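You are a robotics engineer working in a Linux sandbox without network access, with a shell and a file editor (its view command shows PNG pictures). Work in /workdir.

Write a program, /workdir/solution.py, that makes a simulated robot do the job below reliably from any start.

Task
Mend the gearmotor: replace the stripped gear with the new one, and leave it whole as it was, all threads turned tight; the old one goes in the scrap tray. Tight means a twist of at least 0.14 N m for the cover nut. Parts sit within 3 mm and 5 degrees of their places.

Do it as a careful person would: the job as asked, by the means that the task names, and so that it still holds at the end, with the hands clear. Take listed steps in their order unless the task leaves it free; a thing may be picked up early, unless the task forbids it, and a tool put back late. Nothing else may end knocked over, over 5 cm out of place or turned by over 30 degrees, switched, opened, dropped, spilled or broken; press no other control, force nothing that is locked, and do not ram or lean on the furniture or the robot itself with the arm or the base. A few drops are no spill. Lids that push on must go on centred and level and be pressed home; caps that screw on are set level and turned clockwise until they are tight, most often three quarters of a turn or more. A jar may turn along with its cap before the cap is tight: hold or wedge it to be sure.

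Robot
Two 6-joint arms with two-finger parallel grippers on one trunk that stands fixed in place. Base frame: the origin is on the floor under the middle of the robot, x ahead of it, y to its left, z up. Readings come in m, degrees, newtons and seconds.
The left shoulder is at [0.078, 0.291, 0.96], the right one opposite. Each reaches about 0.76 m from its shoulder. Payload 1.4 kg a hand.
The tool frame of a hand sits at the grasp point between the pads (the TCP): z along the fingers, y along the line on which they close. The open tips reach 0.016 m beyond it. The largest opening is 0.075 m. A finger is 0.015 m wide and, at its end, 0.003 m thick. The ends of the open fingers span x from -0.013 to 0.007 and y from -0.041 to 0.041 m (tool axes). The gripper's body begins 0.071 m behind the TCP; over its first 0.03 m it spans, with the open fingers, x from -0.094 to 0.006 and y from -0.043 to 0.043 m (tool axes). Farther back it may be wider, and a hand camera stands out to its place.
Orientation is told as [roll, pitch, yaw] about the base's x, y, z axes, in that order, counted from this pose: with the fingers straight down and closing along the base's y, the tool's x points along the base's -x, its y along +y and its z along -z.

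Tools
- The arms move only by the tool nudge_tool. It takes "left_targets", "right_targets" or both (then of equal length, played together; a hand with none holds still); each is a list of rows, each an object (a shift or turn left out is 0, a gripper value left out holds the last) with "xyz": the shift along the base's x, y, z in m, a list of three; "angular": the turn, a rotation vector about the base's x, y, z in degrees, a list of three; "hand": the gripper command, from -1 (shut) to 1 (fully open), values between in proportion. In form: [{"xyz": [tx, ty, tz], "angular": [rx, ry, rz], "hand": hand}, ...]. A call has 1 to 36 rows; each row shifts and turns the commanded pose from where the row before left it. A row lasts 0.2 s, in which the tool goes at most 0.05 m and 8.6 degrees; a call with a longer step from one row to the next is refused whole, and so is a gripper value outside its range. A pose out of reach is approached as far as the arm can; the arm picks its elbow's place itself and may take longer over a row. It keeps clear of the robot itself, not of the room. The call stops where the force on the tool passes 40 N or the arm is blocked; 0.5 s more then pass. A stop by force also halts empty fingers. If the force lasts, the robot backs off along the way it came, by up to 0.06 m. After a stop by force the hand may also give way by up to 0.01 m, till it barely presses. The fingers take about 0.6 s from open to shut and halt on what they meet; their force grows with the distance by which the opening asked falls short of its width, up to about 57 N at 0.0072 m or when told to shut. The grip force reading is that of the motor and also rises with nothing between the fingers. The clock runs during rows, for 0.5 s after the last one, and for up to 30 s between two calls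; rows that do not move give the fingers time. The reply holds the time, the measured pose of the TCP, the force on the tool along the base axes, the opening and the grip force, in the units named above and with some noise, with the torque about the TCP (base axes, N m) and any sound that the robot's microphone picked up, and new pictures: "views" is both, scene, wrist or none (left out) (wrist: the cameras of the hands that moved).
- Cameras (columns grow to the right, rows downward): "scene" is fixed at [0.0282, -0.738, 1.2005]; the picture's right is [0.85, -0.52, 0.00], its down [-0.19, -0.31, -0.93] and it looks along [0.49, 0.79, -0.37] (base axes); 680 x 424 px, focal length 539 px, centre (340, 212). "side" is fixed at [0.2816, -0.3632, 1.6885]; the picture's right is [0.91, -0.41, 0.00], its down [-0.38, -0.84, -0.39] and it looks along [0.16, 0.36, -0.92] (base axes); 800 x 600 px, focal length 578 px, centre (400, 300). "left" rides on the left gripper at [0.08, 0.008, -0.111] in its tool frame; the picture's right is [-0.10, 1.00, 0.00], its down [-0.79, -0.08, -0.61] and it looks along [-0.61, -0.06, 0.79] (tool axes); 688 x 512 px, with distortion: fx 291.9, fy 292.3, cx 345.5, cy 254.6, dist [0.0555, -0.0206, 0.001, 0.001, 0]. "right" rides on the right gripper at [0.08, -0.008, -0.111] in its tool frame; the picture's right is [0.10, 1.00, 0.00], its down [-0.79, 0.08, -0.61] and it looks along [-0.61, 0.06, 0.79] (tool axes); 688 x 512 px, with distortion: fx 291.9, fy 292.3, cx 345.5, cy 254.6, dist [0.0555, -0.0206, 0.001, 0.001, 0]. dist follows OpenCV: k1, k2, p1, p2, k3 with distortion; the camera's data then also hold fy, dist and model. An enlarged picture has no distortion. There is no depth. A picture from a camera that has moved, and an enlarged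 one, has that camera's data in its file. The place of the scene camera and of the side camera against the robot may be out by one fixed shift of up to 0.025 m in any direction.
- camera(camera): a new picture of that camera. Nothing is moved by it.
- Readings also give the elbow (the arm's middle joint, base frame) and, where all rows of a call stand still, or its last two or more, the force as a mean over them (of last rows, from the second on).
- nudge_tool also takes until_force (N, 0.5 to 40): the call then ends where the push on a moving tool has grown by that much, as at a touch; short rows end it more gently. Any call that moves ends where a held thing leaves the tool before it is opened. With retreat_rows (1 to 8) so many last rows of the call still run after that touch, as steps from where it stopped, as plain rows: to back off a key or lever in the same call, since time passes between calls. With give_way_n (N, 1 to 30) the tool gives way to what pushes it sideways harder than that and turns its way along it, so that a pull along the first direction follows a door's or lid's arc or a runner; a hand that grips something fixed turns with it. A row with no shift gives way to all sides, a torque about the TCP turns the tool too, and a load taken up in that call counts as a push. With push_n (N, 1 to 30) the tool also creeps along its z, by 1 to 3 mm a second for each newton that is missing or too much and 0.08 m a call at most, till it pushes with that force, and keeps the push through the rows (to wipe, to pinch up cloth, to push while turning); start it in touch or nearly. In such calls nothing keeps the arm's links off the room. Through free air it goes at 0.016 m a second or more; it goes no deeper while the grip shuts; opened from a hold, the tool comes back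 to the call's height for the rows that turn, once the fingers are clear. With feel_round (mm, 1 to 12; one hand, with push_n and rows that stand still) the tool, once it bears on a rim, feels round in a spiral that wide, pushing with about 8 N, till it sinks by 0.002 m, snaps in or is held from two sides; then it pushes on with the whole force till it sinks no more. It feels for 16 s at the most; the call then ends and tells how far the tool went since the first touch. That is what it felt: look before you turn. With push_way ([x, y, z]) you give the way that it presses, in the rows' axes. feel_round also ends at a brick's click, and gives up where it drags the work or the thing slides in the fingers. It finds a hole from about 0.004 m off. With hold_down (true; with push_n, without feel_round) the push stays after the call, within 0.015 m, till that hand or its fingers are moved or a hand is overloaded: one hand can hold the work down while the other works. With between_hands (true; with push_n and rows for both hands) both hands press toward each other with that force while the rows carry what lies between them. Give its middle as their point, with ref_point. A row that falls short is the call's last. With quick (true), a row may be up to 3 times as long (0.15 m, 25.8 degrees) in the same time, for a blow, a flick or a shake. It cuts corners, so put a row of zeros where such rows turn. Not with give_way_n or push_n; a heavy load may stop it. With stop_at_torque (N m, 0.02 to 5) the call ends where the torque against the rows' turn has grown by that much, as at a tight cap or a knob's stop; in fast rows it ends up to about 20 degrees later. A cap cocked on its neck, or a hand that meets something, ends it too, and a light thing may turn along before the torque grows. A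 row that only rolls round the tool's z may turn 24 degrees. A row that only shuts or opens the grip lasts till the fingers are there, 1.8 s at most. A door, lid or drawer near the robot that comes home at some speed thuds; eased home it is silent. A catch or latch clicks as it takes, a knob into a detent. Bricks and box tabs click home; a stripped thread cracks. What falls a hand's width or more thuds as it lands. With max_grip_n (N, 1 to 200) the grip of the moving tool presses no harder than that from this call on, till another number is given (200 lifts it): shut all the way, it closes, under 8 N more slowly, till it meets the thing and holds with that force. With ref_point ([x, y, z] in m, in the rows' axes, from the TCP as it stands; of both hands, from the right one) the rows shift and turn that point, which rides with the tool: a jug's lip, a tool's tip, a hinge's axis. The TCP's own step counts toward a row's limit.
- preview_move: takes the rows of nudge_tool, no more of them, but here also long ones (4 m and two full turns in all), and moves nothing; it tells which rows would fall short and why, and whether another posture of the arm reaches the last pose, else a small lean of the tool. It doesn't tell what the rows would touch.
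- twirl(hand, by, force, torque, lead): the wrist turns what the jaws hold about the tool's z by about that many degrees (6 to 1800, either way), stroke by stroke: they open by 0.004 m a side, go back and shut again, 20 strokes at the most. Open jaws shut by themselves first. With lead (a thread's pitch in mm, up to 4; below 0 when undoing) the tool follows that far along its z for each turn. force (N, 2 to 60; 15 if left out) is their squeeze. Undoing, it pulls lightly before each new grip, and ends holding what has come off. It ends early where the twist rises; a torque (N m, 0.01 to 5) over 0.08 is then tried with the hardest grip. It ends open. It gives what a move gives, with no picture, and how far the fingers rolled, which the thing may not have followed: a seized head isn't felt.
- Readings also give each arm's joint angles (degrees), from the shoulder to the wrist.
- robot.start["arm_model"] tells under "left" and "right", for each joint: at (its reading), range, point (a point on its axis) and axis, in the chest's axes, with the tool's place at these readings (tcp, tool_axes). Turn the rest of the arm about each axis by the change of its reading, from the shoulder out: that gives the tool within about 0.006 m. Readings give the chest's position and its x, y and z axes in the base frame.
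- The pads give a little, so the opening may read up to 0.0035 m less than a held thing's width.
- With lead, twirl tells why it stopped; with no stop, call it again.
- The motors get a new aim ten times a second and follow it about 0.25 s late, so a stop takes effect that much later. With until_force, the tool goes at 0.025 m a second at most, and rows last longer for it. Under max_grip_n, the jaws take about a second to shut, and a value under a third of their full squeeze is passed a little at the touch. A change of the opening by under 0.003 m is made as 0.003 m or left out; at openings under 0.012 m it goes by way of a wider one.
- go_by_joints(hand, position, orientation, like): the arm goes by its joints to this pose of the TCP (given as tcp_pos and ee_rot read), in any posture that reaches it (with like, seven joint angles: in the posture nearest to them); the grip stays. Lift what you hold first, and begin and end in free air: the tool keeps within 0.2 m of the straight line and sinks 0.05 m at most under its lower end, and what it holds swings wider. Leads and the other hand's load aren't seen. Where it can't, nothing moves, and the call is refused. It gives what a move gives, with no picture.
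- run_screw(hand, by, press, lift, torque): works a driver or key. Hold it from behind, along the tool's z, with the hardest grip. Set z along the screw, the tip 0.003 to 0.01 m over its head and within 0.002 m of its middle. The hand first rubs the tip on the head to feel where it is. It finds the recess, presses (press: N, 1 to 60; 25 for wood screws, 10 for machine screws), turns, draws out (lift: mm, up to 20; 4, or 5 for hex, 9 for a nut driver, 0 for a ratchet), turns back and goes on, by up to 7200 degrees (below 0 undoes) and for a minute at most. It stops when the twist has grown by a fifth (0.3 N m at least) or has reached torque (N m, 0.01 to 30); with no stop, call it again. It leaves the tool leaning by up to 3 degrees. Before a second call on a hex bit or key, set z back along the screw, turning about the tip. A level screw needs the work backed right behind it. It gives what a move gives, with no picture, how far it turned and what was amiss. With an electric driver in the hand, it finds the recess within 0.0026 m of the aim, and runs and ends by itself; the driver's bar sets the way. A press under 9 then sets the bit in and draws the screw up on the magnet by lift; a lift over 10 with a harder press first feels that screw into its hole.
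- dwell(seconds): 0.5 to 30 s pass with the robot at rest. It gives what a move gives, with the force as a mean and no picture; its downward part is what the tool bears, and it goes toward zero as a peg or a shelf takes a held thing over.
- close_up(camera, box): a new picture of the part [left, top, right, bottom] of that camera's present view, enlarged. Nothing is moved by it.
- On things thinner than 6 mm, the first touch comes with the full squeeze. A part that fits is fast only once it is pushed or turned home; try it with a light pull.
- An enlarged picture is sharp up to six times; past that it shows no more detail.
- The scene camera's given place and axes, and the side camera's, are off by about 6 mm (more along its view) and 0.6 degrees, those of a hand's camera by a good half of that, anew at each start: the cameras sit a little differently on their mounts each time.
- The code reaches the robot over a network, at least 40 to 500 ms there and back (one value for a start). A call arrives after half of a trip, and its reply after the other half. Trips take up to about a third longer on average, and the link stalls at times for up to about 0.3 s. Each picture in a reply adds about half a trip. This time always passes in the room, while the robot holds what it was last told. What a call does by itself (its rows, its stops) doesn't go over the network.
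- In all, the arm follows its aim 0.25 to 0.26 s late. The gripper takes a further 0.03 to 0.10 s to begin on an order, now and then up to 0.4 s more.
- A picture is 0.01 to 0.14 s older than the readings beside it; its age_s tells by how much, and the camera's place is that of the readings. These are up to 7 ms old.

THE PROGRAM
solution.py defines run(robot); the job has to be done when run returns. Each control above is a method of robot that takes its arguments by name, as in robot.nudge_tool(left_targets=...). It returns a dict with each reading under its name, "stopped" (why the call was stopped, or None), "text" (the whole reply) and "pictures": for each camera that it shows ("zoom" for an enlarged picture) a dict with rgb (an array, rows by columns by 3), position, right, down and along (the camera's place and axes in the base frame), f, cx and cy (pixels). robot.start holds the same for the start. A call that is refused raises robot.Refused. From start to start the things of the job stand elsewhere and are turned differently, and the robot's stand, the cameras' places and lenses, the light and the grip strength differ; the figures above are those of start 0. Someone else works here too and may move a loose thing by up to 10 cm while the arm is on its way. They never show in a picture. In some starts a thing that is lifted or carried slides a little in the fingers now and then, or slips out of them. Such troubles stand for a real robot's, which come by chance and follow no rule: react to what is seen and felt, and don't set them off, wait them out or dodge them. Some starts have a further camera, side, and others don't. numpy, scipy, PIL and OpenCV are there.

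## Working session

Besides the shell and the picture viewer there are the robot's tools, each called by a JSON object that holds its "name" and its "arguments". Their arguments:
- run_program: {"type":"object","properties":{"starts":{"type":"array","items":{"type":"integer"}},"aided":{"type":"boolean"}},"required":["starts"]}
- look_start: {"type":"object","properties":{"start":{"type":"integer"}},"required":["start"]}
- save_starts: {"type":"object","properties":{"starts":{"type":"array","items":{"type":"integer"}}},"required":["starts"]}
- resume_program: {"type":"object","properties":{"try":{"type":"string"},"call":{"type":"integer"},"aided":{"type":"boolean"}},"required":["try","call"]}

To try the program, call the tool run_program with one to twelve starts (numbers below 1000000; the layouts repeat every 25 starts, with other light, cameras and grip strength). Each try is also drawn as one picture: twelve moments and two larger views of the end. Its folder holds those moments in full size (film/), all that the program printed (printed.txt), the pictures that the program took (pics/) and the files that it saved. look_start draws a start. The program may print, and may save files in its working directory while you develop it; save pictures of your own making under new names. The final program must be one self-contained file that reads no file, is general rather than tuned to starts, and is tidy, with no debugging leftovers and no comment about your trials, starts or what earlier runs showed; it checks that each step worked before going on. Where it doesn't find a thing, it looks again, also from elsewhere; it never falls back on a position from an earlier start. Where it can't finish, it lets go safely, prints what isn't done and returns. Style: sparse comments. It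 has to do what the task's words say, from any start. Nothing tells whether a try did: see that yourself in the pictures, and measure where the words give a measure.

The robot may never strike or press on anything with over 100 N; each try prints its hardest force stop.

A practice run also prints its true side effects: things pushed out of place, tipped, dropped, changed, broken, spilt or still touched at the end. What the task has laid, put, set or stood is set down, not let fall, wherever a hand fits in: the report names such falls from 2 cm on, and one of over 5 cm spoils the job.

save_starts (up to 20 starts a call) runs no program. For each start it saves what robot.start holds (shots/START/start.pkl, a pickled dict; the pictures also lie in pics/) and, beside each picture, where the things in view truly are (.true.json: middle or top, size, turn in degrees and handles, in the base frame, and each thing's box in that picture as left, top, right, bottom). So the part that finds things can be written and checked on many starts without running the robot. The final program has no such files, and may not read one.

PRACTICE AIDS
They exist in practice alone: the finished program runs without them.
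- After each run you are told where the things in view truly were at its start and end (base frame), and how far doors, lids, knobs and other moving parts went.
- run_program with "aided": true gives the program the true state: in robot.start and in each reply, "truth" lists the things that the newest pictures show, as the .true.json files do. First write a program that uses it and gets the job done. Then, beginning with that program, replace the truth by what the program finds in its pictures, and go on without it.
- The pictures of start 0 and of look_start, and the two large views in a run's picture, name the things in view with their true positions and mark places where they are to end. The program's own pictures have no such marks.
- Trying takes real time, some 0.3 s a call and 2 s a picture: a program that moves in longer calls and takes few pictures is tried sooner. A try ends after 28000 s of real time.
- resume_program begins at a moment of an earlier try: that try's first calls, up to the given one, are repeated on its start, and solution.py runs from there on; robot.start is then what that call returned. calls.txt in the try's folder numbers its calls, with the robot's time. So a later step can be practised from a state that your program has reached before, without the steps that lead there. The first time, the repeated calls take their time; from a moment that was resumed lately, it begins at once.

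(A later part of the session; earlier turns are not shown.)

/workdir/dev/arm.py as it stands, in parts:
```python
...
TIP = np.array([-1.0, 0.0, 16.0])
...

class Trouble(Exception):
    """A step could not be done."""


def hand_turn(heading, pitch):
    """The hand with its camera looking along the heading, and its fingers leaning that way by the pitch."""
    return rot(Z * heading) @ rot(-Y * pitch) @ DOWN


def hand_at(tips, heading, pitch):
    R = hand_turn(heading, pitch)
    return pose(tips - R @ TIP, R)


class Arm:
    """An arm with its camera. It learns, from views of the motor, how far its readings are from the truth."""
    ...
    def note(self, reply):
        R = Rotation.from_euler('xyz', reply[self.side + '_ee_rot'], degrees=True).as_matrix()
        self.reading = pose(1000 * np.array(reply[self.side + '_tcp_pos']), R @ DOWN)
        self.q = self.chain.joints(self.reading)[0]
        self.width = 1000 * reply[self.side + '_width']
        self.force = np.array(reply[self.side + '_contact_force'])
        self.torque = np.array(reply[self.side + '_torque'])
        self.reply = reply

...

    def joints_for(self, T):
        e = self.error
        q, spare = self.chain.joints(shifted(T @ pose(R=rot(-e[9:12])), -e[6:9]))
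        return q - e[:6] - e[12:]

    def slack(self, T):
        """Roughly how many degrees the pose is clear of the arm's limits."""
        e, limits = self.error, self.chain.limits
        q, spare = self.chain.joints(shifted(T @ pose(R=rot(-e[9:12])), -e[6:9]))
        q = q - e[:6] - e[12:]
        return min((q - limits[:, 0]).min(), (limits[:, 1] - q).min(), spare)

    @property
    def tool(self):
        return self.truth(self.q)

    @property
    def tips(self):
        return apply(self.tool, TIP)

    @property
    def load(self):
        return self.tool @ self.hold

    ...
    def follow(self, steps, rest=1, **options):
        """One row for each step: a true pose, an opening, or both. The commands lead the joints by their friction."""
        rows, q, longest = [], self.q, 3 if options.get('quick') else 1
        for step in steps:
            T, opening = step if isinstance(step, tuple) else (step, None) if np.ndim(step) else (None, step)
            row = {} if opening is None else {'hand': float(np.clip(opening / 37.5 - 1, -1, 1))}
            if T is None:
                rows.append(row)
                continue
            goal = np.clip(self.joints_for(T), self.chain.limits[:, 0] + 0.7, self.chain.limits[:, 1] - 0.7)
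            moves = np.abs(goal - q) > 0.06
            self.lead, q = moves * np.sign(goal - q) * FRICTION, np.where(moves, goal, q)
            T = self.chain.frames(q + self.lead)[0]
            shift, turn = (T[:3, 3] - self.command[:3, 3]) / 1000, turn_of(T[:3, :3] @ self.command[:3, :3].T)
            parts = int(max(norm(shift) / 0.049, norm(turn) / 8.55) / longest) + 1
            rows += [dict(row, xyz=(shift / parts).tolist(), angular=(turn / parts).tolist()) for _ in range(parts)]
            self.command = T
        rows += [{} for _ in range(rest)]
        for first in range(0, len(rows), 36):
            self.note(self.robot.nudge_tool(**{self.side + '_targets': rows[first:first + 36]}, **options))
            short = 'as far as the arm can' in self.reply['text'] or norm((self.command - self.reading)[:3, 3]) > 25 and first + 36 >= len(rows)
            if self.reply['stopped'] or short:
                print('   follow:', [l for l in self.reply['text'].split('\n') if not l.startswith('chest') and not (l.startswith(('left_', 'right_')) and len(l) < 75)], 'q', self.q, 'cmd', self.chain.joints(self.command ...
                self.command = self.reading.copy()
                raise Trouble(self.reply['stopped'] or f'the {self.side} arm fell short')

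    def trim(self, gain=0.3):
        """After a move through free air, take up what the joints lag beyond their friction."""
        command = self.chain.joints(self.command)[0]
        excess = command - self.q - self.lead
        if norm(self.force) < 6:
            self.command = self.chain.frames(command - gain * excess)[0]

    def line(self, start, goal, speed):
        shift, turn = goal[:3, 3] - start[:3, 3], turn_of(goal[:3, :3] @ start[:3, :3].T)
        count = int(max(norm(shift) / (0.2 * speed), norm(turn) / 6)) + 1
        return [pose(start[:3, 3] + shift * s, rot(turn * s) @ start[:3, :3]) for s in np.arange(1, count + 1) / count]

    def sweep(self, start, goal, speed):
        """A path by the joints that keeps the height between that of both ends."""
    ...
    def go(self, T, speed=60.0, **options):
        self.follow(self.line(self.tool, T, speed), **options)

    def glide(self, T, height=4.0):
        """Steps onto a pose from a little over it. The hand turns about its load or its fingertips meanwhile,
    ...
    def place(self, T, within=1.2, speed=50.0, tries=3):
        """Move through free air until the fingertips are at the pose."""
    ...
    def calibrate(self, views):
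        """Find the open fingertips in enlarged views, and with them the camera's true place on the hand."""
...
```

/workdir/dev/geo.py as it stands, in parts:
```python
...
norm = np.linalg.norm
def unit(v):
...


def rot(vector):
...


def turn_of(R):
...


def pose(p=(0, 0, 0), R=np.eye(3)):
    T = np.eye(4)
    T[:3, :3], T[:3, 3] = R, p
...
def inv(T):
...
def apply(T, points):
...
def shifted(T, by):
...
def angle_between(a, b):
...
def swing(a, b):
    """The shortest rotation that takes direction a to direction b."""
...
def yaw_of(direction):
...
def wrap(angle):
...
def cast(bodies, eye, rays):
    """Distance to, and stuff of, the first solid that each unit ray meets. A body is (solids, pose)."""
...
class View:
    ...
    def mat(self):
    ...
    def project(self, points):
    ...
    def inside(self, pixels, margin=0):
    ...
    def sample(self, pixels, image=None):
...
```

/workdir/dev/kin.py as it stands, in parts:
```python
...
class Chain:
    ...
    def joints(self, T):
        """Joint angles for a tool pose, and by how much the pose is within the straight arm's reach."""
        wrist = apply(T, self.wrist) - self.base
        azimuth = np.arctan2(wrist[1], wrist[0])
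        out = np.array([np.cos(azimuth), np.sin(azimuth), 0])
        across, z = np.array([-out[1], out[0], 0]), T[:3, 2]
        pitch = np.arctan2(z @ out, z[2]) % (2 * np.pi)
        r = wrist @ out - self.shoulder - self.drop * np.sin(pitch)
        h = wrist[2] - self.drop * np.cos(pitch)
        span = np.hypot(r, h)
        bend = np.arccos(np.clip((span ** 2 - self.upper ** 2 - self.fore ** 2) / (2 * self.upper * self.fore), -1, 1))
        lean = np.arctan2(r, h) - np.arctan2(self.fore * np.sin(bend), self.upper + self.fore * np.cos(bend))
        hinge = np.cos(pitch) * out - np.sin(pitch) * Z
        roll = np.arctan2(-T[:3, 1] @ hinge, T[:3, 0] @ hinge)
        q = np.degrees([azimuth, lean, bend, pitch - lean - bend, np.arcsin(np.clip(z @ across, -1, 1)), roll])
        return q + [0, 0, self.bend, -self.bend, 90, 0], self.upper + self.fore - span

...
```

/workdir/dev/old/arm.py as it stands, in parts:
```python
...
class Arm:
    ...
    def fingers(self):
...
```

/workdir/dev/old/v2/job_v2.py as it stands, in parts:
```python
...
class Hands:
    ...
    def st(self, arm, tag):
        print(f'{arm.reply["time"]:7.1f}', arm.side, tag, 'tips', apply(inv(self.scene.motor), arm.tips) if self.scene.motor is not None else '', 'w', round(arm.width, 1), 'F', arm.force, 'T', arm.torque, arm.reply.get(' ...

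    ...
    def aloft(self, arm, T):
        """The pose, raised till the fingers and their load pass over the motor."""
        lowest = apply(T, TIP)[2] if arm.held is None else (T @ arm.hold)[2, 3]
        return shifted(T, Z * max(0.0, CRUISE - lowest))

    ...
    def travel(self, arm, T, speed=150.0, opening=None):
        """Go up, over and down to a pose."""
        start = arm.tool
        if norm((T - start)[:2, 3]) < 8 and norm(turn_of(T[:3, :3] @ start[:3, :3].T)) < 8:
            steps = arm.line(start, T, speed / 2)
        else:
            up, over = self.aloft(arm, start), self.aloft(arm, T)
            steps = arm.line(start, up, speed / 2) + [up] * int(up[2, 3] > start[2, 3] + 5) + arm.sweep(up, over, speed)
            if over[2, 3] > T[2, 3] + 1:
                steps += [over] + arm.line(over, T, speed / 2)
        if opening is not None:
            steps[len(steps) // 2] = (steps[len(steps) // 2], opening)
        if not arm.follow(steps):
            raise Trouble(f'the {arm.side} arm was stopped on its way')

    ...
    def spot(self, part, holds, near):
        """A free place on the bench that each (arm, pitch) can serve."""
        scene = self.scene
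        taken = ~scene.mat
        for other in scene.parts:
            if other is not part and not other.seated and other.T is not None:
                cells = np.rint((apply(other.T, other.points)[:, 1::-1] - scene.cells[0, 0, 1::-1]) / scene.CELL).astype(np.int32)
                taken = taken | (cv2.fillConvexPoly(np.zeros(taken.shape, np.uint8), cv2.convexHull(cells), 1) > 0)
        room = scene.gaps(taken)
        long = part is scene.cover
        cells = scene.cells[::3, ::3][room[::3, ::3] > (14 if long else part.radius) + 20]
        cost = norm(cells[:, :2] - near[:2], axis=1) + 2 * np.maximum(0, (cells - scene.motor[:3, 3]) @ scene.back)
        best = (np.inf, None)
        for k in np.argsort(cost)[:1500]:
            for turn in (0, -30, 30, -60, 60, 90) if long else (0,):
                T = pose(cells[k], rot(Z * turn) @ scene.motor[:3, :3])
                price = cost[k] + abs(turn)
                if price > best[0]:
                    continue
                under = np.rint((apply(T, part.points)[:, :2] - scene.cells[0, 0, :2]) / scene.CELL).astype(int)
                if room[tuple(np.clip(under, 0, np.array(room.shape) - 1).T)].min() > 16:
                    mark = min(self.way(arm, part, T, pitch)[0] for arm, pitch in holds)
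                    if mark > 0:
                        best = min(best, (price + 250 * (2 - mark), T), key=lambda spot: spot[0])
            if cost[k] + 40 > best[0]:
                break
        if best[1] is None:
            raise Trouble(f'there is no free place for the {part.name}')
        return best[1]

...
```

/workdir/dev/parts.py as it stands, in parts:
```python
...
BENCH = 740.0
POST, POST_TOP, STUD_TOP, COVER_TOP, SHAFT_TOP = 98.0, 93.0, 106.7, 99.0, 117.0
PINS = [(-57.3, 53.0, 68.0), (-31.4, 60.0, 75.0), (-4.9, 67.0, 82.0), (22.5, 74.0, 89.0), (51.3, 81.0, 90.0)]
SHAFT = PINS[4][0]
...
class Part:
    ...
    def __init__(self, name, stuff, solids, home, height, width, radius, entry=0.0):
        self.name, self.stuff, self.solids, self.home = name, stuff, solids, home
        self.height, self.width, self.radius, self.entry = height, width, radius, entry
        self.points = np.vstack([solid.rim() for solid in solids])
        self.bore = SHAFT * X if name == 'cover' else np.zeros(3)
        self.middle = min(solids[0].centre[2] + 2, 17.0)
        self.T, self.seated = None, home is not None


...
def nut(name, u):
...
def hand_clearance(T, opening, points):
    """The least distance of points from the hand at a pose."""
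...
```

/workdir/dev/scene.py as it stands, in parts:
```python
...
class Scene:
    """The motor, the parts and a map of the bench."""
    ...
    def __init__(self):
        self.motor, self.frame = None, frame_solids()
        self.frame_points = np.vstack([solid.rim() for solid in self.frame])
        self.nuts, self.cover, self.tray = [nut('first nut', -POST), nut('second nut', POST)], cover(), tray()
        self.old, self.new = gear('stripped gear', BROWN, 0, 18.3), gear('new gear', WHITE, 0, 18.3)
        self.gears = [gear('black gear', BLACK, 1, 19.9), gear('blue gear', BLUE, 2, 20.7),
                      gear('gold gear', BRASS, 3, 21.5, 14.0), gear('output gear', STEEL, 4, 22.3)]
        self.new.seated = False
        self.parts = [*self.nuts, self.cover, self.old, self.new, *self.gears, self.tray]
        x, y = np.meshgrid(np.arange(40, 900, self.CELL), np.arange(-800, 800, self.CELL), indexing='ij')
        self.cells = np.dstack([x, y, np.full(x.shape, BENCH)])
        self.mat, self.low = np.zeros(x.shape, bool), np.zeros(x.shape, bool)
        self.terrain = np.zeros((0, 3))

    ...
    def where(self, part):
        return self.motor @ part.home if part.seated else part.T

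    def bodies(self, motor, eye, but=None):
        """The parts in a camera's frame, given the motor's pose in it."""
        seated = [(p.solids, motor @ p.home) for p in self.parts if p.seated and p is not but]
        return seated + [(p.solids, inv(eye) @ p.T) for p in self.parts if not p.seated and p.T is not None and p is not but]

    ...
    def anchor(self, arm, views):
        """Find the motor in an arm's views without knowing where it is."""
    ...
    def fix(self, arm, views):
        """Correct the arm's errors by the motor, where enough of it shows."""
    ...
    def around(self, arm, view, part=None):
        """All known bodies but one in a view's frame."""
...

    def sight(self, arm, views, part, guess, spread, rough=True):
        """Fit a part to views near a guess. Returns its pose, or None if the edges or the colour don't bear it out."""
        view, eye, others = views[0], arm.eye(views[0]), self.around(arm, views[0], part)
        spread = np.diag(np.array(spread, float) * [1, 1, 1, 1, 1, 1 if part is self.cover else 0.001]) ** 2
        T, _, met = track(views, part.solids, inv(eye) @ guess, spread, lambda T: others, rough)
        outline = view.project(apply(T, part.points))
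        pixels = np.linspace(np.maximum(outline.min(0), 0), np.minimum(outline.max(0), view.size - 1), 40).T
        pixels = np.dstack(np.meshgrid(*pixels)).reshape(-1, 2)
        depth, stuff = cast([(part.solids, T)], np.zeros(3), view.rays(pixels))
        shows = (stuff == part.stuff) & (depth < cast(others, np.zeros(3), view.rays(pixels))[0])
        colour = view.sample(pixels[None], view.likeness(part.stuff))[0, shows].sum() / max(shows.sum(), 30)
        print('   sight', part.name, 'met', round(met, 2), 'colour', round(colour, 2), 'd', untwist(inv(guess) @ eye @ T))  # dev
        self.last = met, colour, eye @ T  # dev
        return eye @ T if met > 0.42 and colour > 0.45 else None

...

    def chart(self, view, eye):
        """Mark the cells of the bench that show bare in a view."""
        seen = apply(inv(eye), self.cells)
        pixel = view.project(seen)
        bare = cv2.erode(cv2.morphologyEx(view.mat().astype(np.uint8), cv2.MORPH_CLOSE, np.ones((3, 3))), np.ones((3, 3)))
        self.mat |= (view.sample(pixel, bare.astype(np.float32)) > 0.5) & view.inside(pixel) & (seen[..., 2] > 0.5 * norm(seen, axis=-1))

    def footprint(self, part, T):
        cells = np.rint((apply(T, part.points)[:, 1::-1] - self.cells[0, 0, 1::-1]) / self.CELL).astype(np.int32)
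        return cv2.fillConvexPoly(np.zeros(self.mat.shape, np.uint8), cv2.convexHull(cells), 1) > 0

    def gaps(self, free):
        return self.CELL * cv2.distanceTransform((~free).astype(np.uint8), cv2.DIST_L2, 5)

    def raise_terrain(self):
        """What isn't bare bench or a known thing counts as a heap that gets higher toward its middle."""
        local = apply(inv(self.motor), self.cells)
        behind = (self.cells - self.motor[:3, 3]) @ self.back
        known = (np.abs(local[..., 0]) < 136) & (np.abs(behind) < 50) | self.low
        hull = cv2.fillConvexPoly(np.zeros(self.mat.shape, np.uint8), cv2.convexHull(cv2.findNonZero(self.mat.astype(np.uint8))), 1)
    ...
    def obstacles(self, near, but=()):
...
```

```bash
cd /workdir; python - <<'E'
import re
def sub(p,a,b,n=1):
    s=open(p).read(); assert a in s,(p,a); open(p,'w').write(s.replace(a,b) if n==0 else s.replace(a,b,n))
k='dev/kin.py'
sub(k,'"""Joint angles for a tool pose, and by how much the pose is within the straight arm\'s reach."""','"""Joint angles for a tool pose; the elbow comes out straight if the pose is out of reach."""')
sub(k,"return q + [0, 0, self.bend, -self.bend, 90, 0], self.upper + self.fore - span","return q + [0, 0, self.bend, -self.bend, 90, 0]")
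s=open(k).read(); s=s[:s.index('\n    def slack')]; open(k,'w').write(s)
a='dev/arm.py'
sub(a,"self.chain.joints(self.reading)[0]","self.chain.joints(self.reading)")
sub(a,"self.chain.joints(self.command)[0]","self.chain.joints(self.command)",0)
s=open(a).read(); i=s.index('    def joints_for'); j=s.index('    @property')
s=s[:i]+'''    def joints_for(self, T):
        e = self.error
        return self.chain.joints(shifted(T @ pose(R=rot(-e[9:12])), -e[6:9])) - e[:6] - e[12:]

    def slack(self, T):
        """Roughly how many degrees the pose is clear of the arm's limits. A stretched arm can't bend its wrist fully."""
        q, limits = self.joints_for(T), self.chain.limits
        wrist = np.interp(q[2], (30, 45, 65), (77, 80, 84)) - q[3]
        return min((q - limits[:, 0]).min(), (limits[:, 1] - q).min(), q[2] - 27, 2.5 * wrist + 1)

'''+s[j:]
i=s.index("        for first in range(0, len(rows), 36):"); j=s.index("    def trim")
s=s[:i]+'''        for first in range(0, len(rows), 36):
            self.note(self.robot.nudge_tool(**{self.side + '_targets': rows[first:first + 36]}, **options))
            short = first + 36 >= len(rows) and norm((self.command - self.reading)[:3, 3]) > 30
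            if self.reply['stopped'] or short or 'as far as the arm can' in self.reply['text']:
                print('   follow:', [l for l in self.reply['text'].split('\\n') if not l.startswith('chest') and not (l.startswith(('left_', 'right_')) and len(l) < 75)], 'q', self.q, 'cmd', self.chain.joints(self.command), (self.command - self.reading)[:3, 3])  # dev
                self.command = self.reading.copy()
                raise Trouble(self.reply['stopped'] or f'the {self.side} arm fell short')
        if self.held is not None and not self.grips(self.held):
            raise Trouble(f'the {self.held.name} slipped out')

    def grips(self, part):
        return part.width - 3.5 < self.width < part.width + 2.5

    def open(self, opening):
        """Ease off and open the fingers."""
        self.held, start = None, self.tool
        self.follow([shifted(start, 0.3 * Z), (shifted(start, 0.4 * Z), opening)], rest=2)

'''+s[j:]
open(a,'w').write(s)
p='dev/parts.py'
sub(p,"        self.T, self.seated = None, home is not None\n","        self.seated, self.T, self.last, self.berth = home is not None, None, None, None\n        self.rise, self.square, self.decoys = 0.0, True, []\n")
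c='dev/scene.py'
sub(c,"return self.motor @ part.home if part.seated else part.T","return shifted(self.motor @ part.home, Z * part.rise) if part.seated else part.T")
sub(c,"seated = [(p.solids, motor @ p.home) for p in self.parts if p.seated and p is not but]","seated = [(p.solids, motor @ shifted(p.home, Z * p.rise)) for p in self.parts if p.seated and p is not but]")
sub(c,'"""Fit a part to views near a guess. Returns its pose, or None if the edges or the colour don\'t bear it out."""','"""Fit a part to views near a guess. Returns how well its edges and colour bear it out (0..1), and its pose."""')
sub(c,"        self.last = met, colour, eye @ T  # dev\n        return eye @ T if met > 0.42 and colour > 0.45 else None","        return met * (colour > 0.45), eye @ T")
sub(c,"def sight(self, arm, views, part, guess, spread, rough=True):","def sight(self, arm, views, part, guess, spread):")
sub(c,"lambda T: others, rough)","lambda T: others)")
sub(c,"        self.new.seated = False\n","        self.new.seated = self.new.square = False\n")
sub(c,'''    def chart(self, view, eye):
        """Mark the cells of the bench that show bare in a view."""
        seen = apply(inv(eye), self.cells)
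        pixel = view.project(seen)
        bare = cv2.erode(cv2.morphologyEx(view.mat().astype(np.uint8), cv2.MORPH_CLOSE, np.ones((3, 3))), np.ones((3, 3)))
        self.mat |= (view.sample(pixel, bare.astype(np.float32)) > 0.5) & view.inside(pixel) & (seen[..., 2] > 0.5 * norm(seen, axis=-1))
''','''    def chart(self, view, eye):
        """Mark the cells of the bench that show bare in a view."""
        seen = apply(inv(eye), self.cells)
        pixel = view.project(seen)
        bare = cv2.erode(cv2.morphologyEx(view.mat().astype(np.uint8), cv2.MORPH_CLOSE, np.ones((3, 3))), np.ones((3, 3)))
        self.mat |= (view.sample(pixel, bare.astype(np.float32)) > 0.5) & view.inside(pixel) & (seen[..., 2] > 0.5 * norm(seen, axis=-1))

    def still_bare(self, arm, view, cells):
        """Whether nothing has come to lie on these cells; what has is taken off the chart."""
        seen = apply(inv(arm.eye(view)), self.cells[cells])
        pixel = view.project(seen)
        shows = view.inside(pixel, 4) & (cast(self.around(arm, view), np.zeros(3), unit(seen))[0] > norm(seen, axis=1))
        covered = shows & (view.sample(pixel[None], view.mat().astype(np.float32))[0] < 0.5)
        print('   bare', shows.mean().round(2), covered.sum(), 'of', len(covered))  # dev
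        if covered.sum() < max(8, 0.08 * shows.sum()):
            return True
        self.mat[cells] &= ~covered
        return False
''')
sub(c,'''    def footprint(self, part, T):
        cells = np.rint((apply(T, part.points)[:, 1::-1] - self.cells[0, 0, 1::-1]) / self.CELL).astype(np.int32)
        return cv2.fillConvexPoly(np.zeros(self.mat.shape, np.uint8), cv2.convexHull(cells), 1) > 0
''','''    def footprint(self, part, T, margin=0.0):
        cells = np.rint((apply(T, part.points)[:, 1::-1] - self.cells[0, 0, 1::-1]) / self.CELL).astype(np.int32)
        return self.gaps(cv2.fillConvexPoly(np.zeros(self.mat.shape, np.uint8), cv2.convexHull(cells), 1) > 0) <= margin
''')
E
cat > dev/hands.py <<'E'
from scene import *
# ---------------------------------------------------------------- handling

CRUISE = BENCH + 128
LOOKOUTS = ((-38, 330), (-15, 400, 215), (15, 330), (50, 270), (25, 250))


def turned(T, heading):
    """The pose of a round part, spun about its own axis to a heading."""
    return pose(T[:3, 3], swing(Z, T[:3, 2]) @ rot(Z * heading))


class Hands:
    """Moving the arms about, and finding, taking and setting down parts. A hold is a part's pose in the hand."""

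    def __init__(self, robot):
        self.robot, self.scene = robot, Scene()
        self.arms, self.busy = [Arm(robot, 'left'), Arm(robot, 'right')], None

    def st(self, arm, tag):  # dev
        P = apply(inv(self.scene.motor), arm.tips if arm.held is None else arm.load[:3, 3]) if self.scene.motor is not None else ''  # dev
        print(f'{arm.reply["time"]:7.1f}', arm.side[0], tag, P, 'w', round(arm.width, 1), 'F', arm.force, 'T', arm.torque, arm.reply.get('sound') or '')  # dev

    @property
    def ready(self):
        return [arm for arm in self.arms if arm.anchored]

    def lookout(self, arm, azimuth, reach=290.0, height=245.0, pitch=8.0):
        azimuth *= np.sign(arm.chain.base[1])
        return hand_at(arm.chain.base * [1, 1, 0] + rot(Z * azimuth) @ [reach, 0, BENCH + height], azimuth, pitch)

    def aloft(self, arm, T):
        """The pose, raised till the fingers and their load pass over the motor."""
        lowest = apply(T, TIP)[2] if arm.held is None else (T @ arm.hold)[2, 3]
        return shifted(T, Z * max(0.0, CRUISE - lowest))

    def use(self, arm):
        """Only one arm is at work; the other one waits at its last lookout."""
        if self.busy not in (None, arm):
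            self.travel(self.busy, self.lookout(self.busy, *LOOKOUTS[-1]), 200, exact=False)
        self.busy = arm

    def travel(self, arm, T, speed=150.0, opening=None, exact=True):
        """Go up, over and down to a pose."""
        start, (T, *last) = arm.tool, arm.glide(T) if exact else [T]
        if norm((T - start)[:2, 3]) < 8 and norm(turn_of(T[:3, :3] @ start[:3, :3].T)) < 8:
            steps = arm.line(start, T, speed / 2)
        else:
            up, over = self.aloft(arm, start), self.aloft(arm, T)
            steps = arm.line(start, up, speed / 2) + [up] * int(up[2, 3] > start[2, 3] + 5) + arm.sweep(up, over, speed)
            if over[2, 3] > T[2, 3] + 1:
                steps += [over] + arm.line(over, T, speed / 2)
        if opening is not None:
            steps[len(steps) // 2] = (steps[len(steps) // 2], opening)
        arm.follow(steps + last, rest=int(not exact))
        arm.trim()

    # Choosing how to hold

    def holds(self, part):
        return [inv(hand_at(Z * (part.height + 5 * np.sin(np.radians(pitch))), heading, pitch))
                for pitch in (0, 10, 20, 30, 40) for heading in ((0, 180) if part is self.scene.cover else (0,))]

    def way(self, arm, part, T, hold):
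        """The best turn for a part at T in this hold, with a mark that is negative if it won't do."""
        scene, facing = self.scene, yaw_of(self.scene.back)
        points, best = None, (-9.0, T)
        for G in [T] if part is scene.cover else [turned(T, facing + turn) for turn in range(-165, 181, 15)]:
            H = G @ inv(hold)
            high = shifted(H, Z * max(0.0, CRUISE - T[2, 3]))
            slack = min(arm.slack(H), arm.slack(high) + 5)
            if slack < 1:
                continue
            points = scene.obstacles(T[:3, 3], [part]) if points is None else points
            clear = min(hand_clearance(H, part.width + 11, points), hand_clearance(high, part.width + 11, points) - 5)
            eye = (shifted(H, 15 * Z) @ arm.camera)[:3, 3]
            sights = apply(T, part.points[::4]) - eye
            hidden = np.mean(cast([(scene.frame, scene.motor)], eye, unit(sights))[0] < norm(sights, axis=1) - 3)
            askance = abs(wrap(yaw_of(-H[:3, 0]) - facing)) / 300 + angle_between(H[:3, 2], -Z) / 200
            mark = min(slack / 16, 1) + min(clear / 8, 1) - askance - hidden / 2
            best = max(best, (mark if clear > 1 else min(mark, 0) + clear - 1.5, G), key=lambda way: way[0])
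        return best

    def stroke(self, arm, nut, hold):
        """The longest range of headings through which a nut can be turned on its stud."""
        T = self.scene.motor @ nut.home
        points, runs = self.scene.obstacles(T[:3, 3], self.scene.nuts + [self.scene.cover]), [[0]]
        headings = yaw_of(T[:3, 3] - arm.chain.base) + np.arange(-140, 141, 5)
        poses = [turned(T, heading) @ inv(hold) for heading in headings]
        good = [arm.slack(H) > 5 and arm.slack(shifted(H, 25 * Z)) > 0 and hand_clearance(H, 30, points) > 5 for H in poses]
        runs += [[heading for _, heading in run] for fine, run in itertools.groupby(zip(good, headings), lambda pair: pair[0]) if fine]
        run = max(runs, key=len)
        return run[0], run[-1]

    def mark(self, arm, part, T, hold):
        if part in self.scene.nuts and T[2, 3] > BENCH + POST_TOP:
            low, high = self.stroke(arm, part, hold)
            return (high - low - 30 - 1.5 * angle_between(hold[2, :3], -Z)) / 100
        return self.way(arm, part, T, hold)[0]

    def choose(self, part, places):
        """The mark, arm and hold that serve best at all the places."""
        options = [(min(self.mark(arm, part, T, hold) for T in places), arm, hold) for arm in self.ready for hold in self.holds(part)]
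        print('   choose', part.name, ' '.join(f'{a.side[0]}{angle_between(h[2, :3], -Z):.0f}:{m:.2f}' for m, a, h in options if m > -0.3))  # dev
        return max(options, key=lambda option: option[0] + 0.15 * (option[1] is self.busy and option[0] > 0))

    def spot(self, part, holds, near):
        """A free place on the bench that each (arm, hold) can serve."""
        scene = self.scene
        taken = ~scene.mat
        for other in scene.parts:
            for T in (other.berth, None if other.seated else other.T):
                if T is not None and other is not part:
                    taken = taken | scene.footprint(other, T)
        room = scene.gaps(taken)
        long = part is scene.cover
        cells = scene.cells[::3, ::3][room[::3, ::3] > (14 if long else part.radius) + 20]
        cost = norm(cells[:, :2] - near[:2], axis=1) + 2 * np.maximum(0, (cells - scene.motor[:3, 3]) @ scene.back)
        best = (np.inf, None)
        for k in np.argsort(cost)[:1500]:
            for turn in (0, -30, 30, -60, 60, 90) if long else (0,):
                T = pose(cells[k], rot(Z * turn) @ scene.motor[:3, :3])
                price = cost[k] + abs(turn)
                if price > best[0]:
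                    continue
                under = np.rint((apply(T, part.points)[:, :2] - scene.cells[0, 0, :2]) / scene.CELL).astype(int)
                if room[tuple(np.clip(under, 0, np.array(room.shape) - 1).T)].min() > 16:
                    mark = min(self.way(arm, part, T, hold)[0] for arm, hold in holds)
                    if mark > 0:
                        best = min(best, (price + 250 * (2 - mark), T), key=lambda spot: spot[0])
            if cost[k] + 40 > best[0]:
                break
        if best[1] is None:
            raise Trouble(f'there is no free place for the {part.name}')
        return best[1]

    # Looking

    def close_view(self, arm, part, T):
        middle = apply(T, Z * part.middle)
        return arm.look(middle, np.clip(norm(middle - arm.eye()[:3, 3]) / np.clip(6 * part.radius - 15, 55, 115), 1.3, 4))

    def look(self, arm, part, T, tag=''):
        """A close and a whole view of a part's place. They also correct the arm by the motor."""
        views = [arm.look(), self.close_view(arm, part, T)]
        self.scene.fix(arm, views)
        self.shot(arm, tag + ' ' + part.name, views)  # dev
        return views if part.radius > 50 else views[::-1]

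    def shot(self, arm, tag, views):  # dev
        print('   shot', len(SHOTS), tag)  # dev
        SHOTS.append(dict(tag=tag, views=views, eye=arm.eye(), camera=arm.camera, motor=self.scene.motor, held=arm.held and arm.held.name, hold=arm.hold, tool=arm.tool, side=arm.side,  # dev
                          parts={p.name: (p.seated, self.scene.where(p)) for p in self.scene.parts}))  # dev

    def check_place(self, arm, part, spread):
        """See that a part is where it is thought to be, and correct that."""
        scene = self.scene
        mark, T = scene.sight(arm, self.look(arm, part, scene.where(part), 'over'), part, scene.where(part), spread)
        if mark < 0.42:
            part.decoys.append(scene.where(part)[:3, 3])
            raise Trouble(f'the {part.name} is not where it was')
        part.T = T

    def check_hold(self, arm):
        """See how the part lies in the fingers."""
        part = arm.held
        mark, T = self.scene.sight(arm, self.look(arm, part, arm.load, 'held'), part, arm.load, (2, 2, 1, 1, 1, 2))
        if mark > 0.42:
            arm.hold = inv(arm.tool) @ T

    def spy(self, arm, view, part, present=False):
        """The mark and pose of the best likeness of a loose part in a view. A present view can be enlarged."""
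        scene = self.scene
        patches = scene.patches(arm, view, part)[:3]
        if part is not scene.tray:
            patches += scene.patches(arm, view, part, DECK)[:1] if present else []
            patches = [(mark, T) for mark, T in patches if sum(norm(T[:3, 3] - decoy) < 12 for decoy in part.decoys) < 2]
            patches = [scene.sight(arm, [self.close_view(arm, part, T), view] if present and part.radius < 50 else [view],
                                   part, T, (4, 4, 3, 5, 5, 5)) for _, T in patches]
        return max(patches, key=lambda patch: patch[0], default=(0.0, None))

    def vantage(self, point):
        """An arm and a pose from which its camera looks down on a point as steeply as it can, or None."""
        options = []
        for arm, turn, lean in itertools.product(self.ready, (0, -40, 40, -75, 75), (8, 25)):
            out = rot(Z * yaw_of(point - arm.chain.base))
            R = out @ rot(-Y * lean) @ hand_turn(turn, 0)
            for short in range(-60, 240, 30):
                eye = np.r_[point[:2], BENCH + 300] - out @ (X * short + rot(Z * turn) @ X * 50)
                T = pose(eye - R @ arm.camera[:3, 3], R)
                if arm.slack(T) > 2 and hand_clearance(T, 75, self.scene.obstacles(T[:3, 3])) > 20:
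                    options.append((abs(short + 50 * np.cos(np.radians(turn))) + abs(turn) / 4 + 50 * (arm is not self.busy), arm, T))
        return min(options, key=lambda option: option[0])[1:] if options else None

    def inspect(self, point):
        """Look down on a point, and bring the chart up to date. Returns the arm and its view, or None."""
        vantage = self.vantage(point)
        if vantage is None:
            return None
        arm, T = vantage
        self.use(arm)
        self.travel(arm, T, 200, exact=False)
        view = arm.look()
        self.scene.fix(arm, [view])
        self.scene.chart(view, arm.eye(view))
        self.scene.raise_terrain()
        self.shot(arm, 'search new gear', [view, view])  # dev
        return arm, view

    def find(self, part):
        """Search for a part, from where it was last seen outward."""
        scene = self.scene
        last = scene.motor[:3, 3] + 70 * scene.back if part.last is None else part.last[:3, 3]
        points = [apply(scene.motor, X * u) + behind * scene.back for u in range(-260, 521, 130) for behind in (70, -110, -240)]
        for point in [last] + sorted(points, key=lambda point: norm(point - last)):
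            seen = self.inspect(point)
            if seen is None:
                continue
            mark, T = self.spy(*seen, part, True)
            if part.home is not None and part.last is not None and norm((part.last - scene.motor @ part.home)[:2, 3]) < 12:
                part.rise = THREAD_START * (part in scene.nuts)
                home = shifted(scene.motor @ part.home, Z * part.rise)
                if scene.sight(seen[0], [self.close_view(seen[0], part, home), seen[1]], part, home, (0.5,) * 6)[0] > max(mark, 0.55):
                    part.seated = True
                    return
            if mark > 0.55:
                self.locate(part, T)
                return
        raise Lost(f'the {part.name} is nowhere to be seen')

    def locate(self, part, T):
        part.T, part.square = T, False
        self.scene.low |= self.scene.footprint(part, T, 8)
        self.scene.raise_terrain()
        print('   found', part.name, apply(inv(self.scene.motor), T[:3, 3]), 'tilt', round(angle_between(T[:3, 2], Z), 1))  # dev

    def survey(self):
        """Find the motor, the new gear and the tray, calibrate the arms and chart the bench."""
        scene, views = self.scene, {arm: [] for arm in self.arms}
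        for arm in self.arms:
            arm.go(shifted(arm.tool, Z * max(0.0, BENCH + 220 - arm.tips[2])), 100)
            self.travel(arm, self.lookout(arm, *LOOKOUTS[-1]), 200, 75, exact=False)
        for arm in self.arms:
            close = []
            for lookout in LOOKOUTS:
                self.travel(arm, self.lookout(arm, *lookout), 220, exact=False)
                views[arm].append(arm.look())
                close.append(arm.look(apply(arm.tool, 8 * Z), 2.6))
            arm.calibrate(close)
            scene.anchor(arm, views[arm])
            print('   anchor', arm.side, arm.anchored, arm.camera[:3, 3])  # dev
        for arm, turn in itertools.product(self.arms, (0, -20, 20)):
            if not arm.anchored and (scene.motor is None or norm((scene.motor[:3, 3] - arm.chain.base)[:2]) < 720):
                azimuth = -30 if scene.motor is None else yaw_of(scene.motor[:3, 3] - arm.chain.base) * np.sign(arm.chain.base[1])
                self.use(arm)
                self.travel(arm, self.lookout(arm, max(azimuth + turn, -50), 390, 225, 25), 200, exact=False)
                views[arm].append(arm.look())
                scene.anchor(arm, views[arm][-1:])
                print('   anchor', arm.side, arm.anchored)  # dev
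        if scene.motor is None:
            raise Lost('the gearmotor is nowhere to be seen')
        seen = [(arm, view) for arm in self.ready for view in views[arm]]
        for arm, view in seen:
            scene.fix(arm, [view])
        for arm, view in seen:
            scene.chart(view, arm.eye(view))
        scene.raise_terrain()
        print('motor', scene.motor[:3, 3], yaw_of(scene.motor[:3, 0]))  # dev
        seen += filter(None, [self.inspect(apply(scene.motor, X * u) + 70 * scene.back) for u in (-60, 60)])
        for part in (scene.tray, scene.new):
            mark, T = max((self.spy(arm, view, part) for arm, view in seen), key=lambda patch: patch[0])
            if mark > 0.55:
                self.locate(part, T)
            else:
                self.find(part)

    # Taking and setting down

    def take(self, arm, part, hold):
        scene = self.scene
        G = self.way(arm, part, scene.where(part), hold)[1]
        self.use(arm)
        self.travel(arm, self.aloft(arm, shifted(G @ inv(hold), 25 * Z)), opening=part.width + 11, exact=False)

        def grasp(height):
            T = scene.where(part)
            return shifted(T if part is scene.cover else turned(T, yaw_of(G[:3, 0])), Z * height) @ inv(hold)

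        if part.seated:
            scene.fix(arm, [arm.look()])
            arm.place(grasp(20), 9, 80)
            scene.fix(arm, [arm.look()])
        else:
            self.check_place(arm, part, (5, 5, 2, 1, 1, 4))
            arm.place(grasp(20), 9, 80)
            self.check_place(arm, part, (3, 3, 1.5, 1, 1, 2))
        arm.place(grasp(0))
        self.st(arm, 'at ' + part.name)  # dev
        arm.follow([0.0])
        self.st(arm, 'gripped')  # dev
        self.lift(arm, part, grasp(0) @ hold)

    def lift(self, arm, part, T):
        """Raise the gripped part from its pose, straight up while it is on a pin."""
        if not arm.grips(part):
            raise Trouble(f'the fingers missed the {part.name}')
        arm.held, arm.hold = part, inv(arm.tool) @ T
        guided, part.seated, part.T, part.rise, part.decoys = part.seated, False, None, 0.0, []
        start = arm.tool
        if guided:
            arm.go(shifted(start, Z * (part.entry + 5)), 25)
            self.st(arm, 'drawn')  # dev
        arm.go(self.aloft(arm, shifted(start, 30 * Z)), 60)

    def hover(self, arm, T):
        """Carry the load to over a pose, and look."""
        self.travel(arm, self.aloft(arm, self.way(arm, arm.held, T, arm.hold)[1] @ inv(arm.hold)), exact=False)
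        view = arm.look()
        self.scene.fix(arm, [view])
        self.shot(arm, 'hover ' + arm.held.name, [view, view])  # dev
        return view

    def set_down(self, arm, T):
        """Lower the load till what lies under it takes it over."""
        part = arm.held
        G = self.way(arm, part, T, arm.hold)[1]
        self.travel(arm, shifted(G, 8 * Z) @ inv(arm.hold))
        for depth in (5, 9, 13, 17):
            arm.go(shifted(G, -depth * Z) @ inv(arm.hold), 20)
            self.st(arm, f'down {depth}')  # dev
            if arm.load[2, 3] > G[2, 3] - depth + 2:
                break
        part.T, part.square = pose([*arm.load[:2, 3], G[2, 3]], G[:3, :3]), True
        arm.open(part.width + 11)
        arm.go(shifted(arm.tool, 30 * Z))

    def put_aside(self, arm, holds, near):
        """Set the load on a free place."""
        part, scene = arm.held, self.scene
        for _ in range(4):
            T, part.berth = self.spot(part, holds, near) if part.berth is None else part.berth, None
            if scene.still_bare(arm, self.hover(arm, T), scene.footprint(part, T, 8)):
                break
        self.set_down(arm, T)


SHOTS = []  # dev
E
python - <<'E'
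def sub(p,a,b,n=1):
    s=open(p).read(); assert a in s,(p,a); open(p,'w').write(s.replace(a,b,n))
sub('/workdir/dev/parts.py',"POST, POST_TOP, STUD_TOP, COVER_TOP, SHAFT_TOP = 98.0, 93.0, 106.7, 99.0, 117.0\n","POST, DECK, POST_TOP, STUD_TOP, COVER_TOP, SHAFT_TOP = 98.0, 51.0, 93.0, 106.7, 99.0, 117.0\nTHREAD, THREAD_START = 0.8, 4.8\n")
sub('/workdir/dev/arm.py','''class Trouble(Exception):
    """A step could not be done."""
''','''class Trouble(Exception):
    """A step went wrong and may be tried again."""


class Lost(Exception):
    """The job can't be finished."""
''')
E
```

```text
(no output)
```

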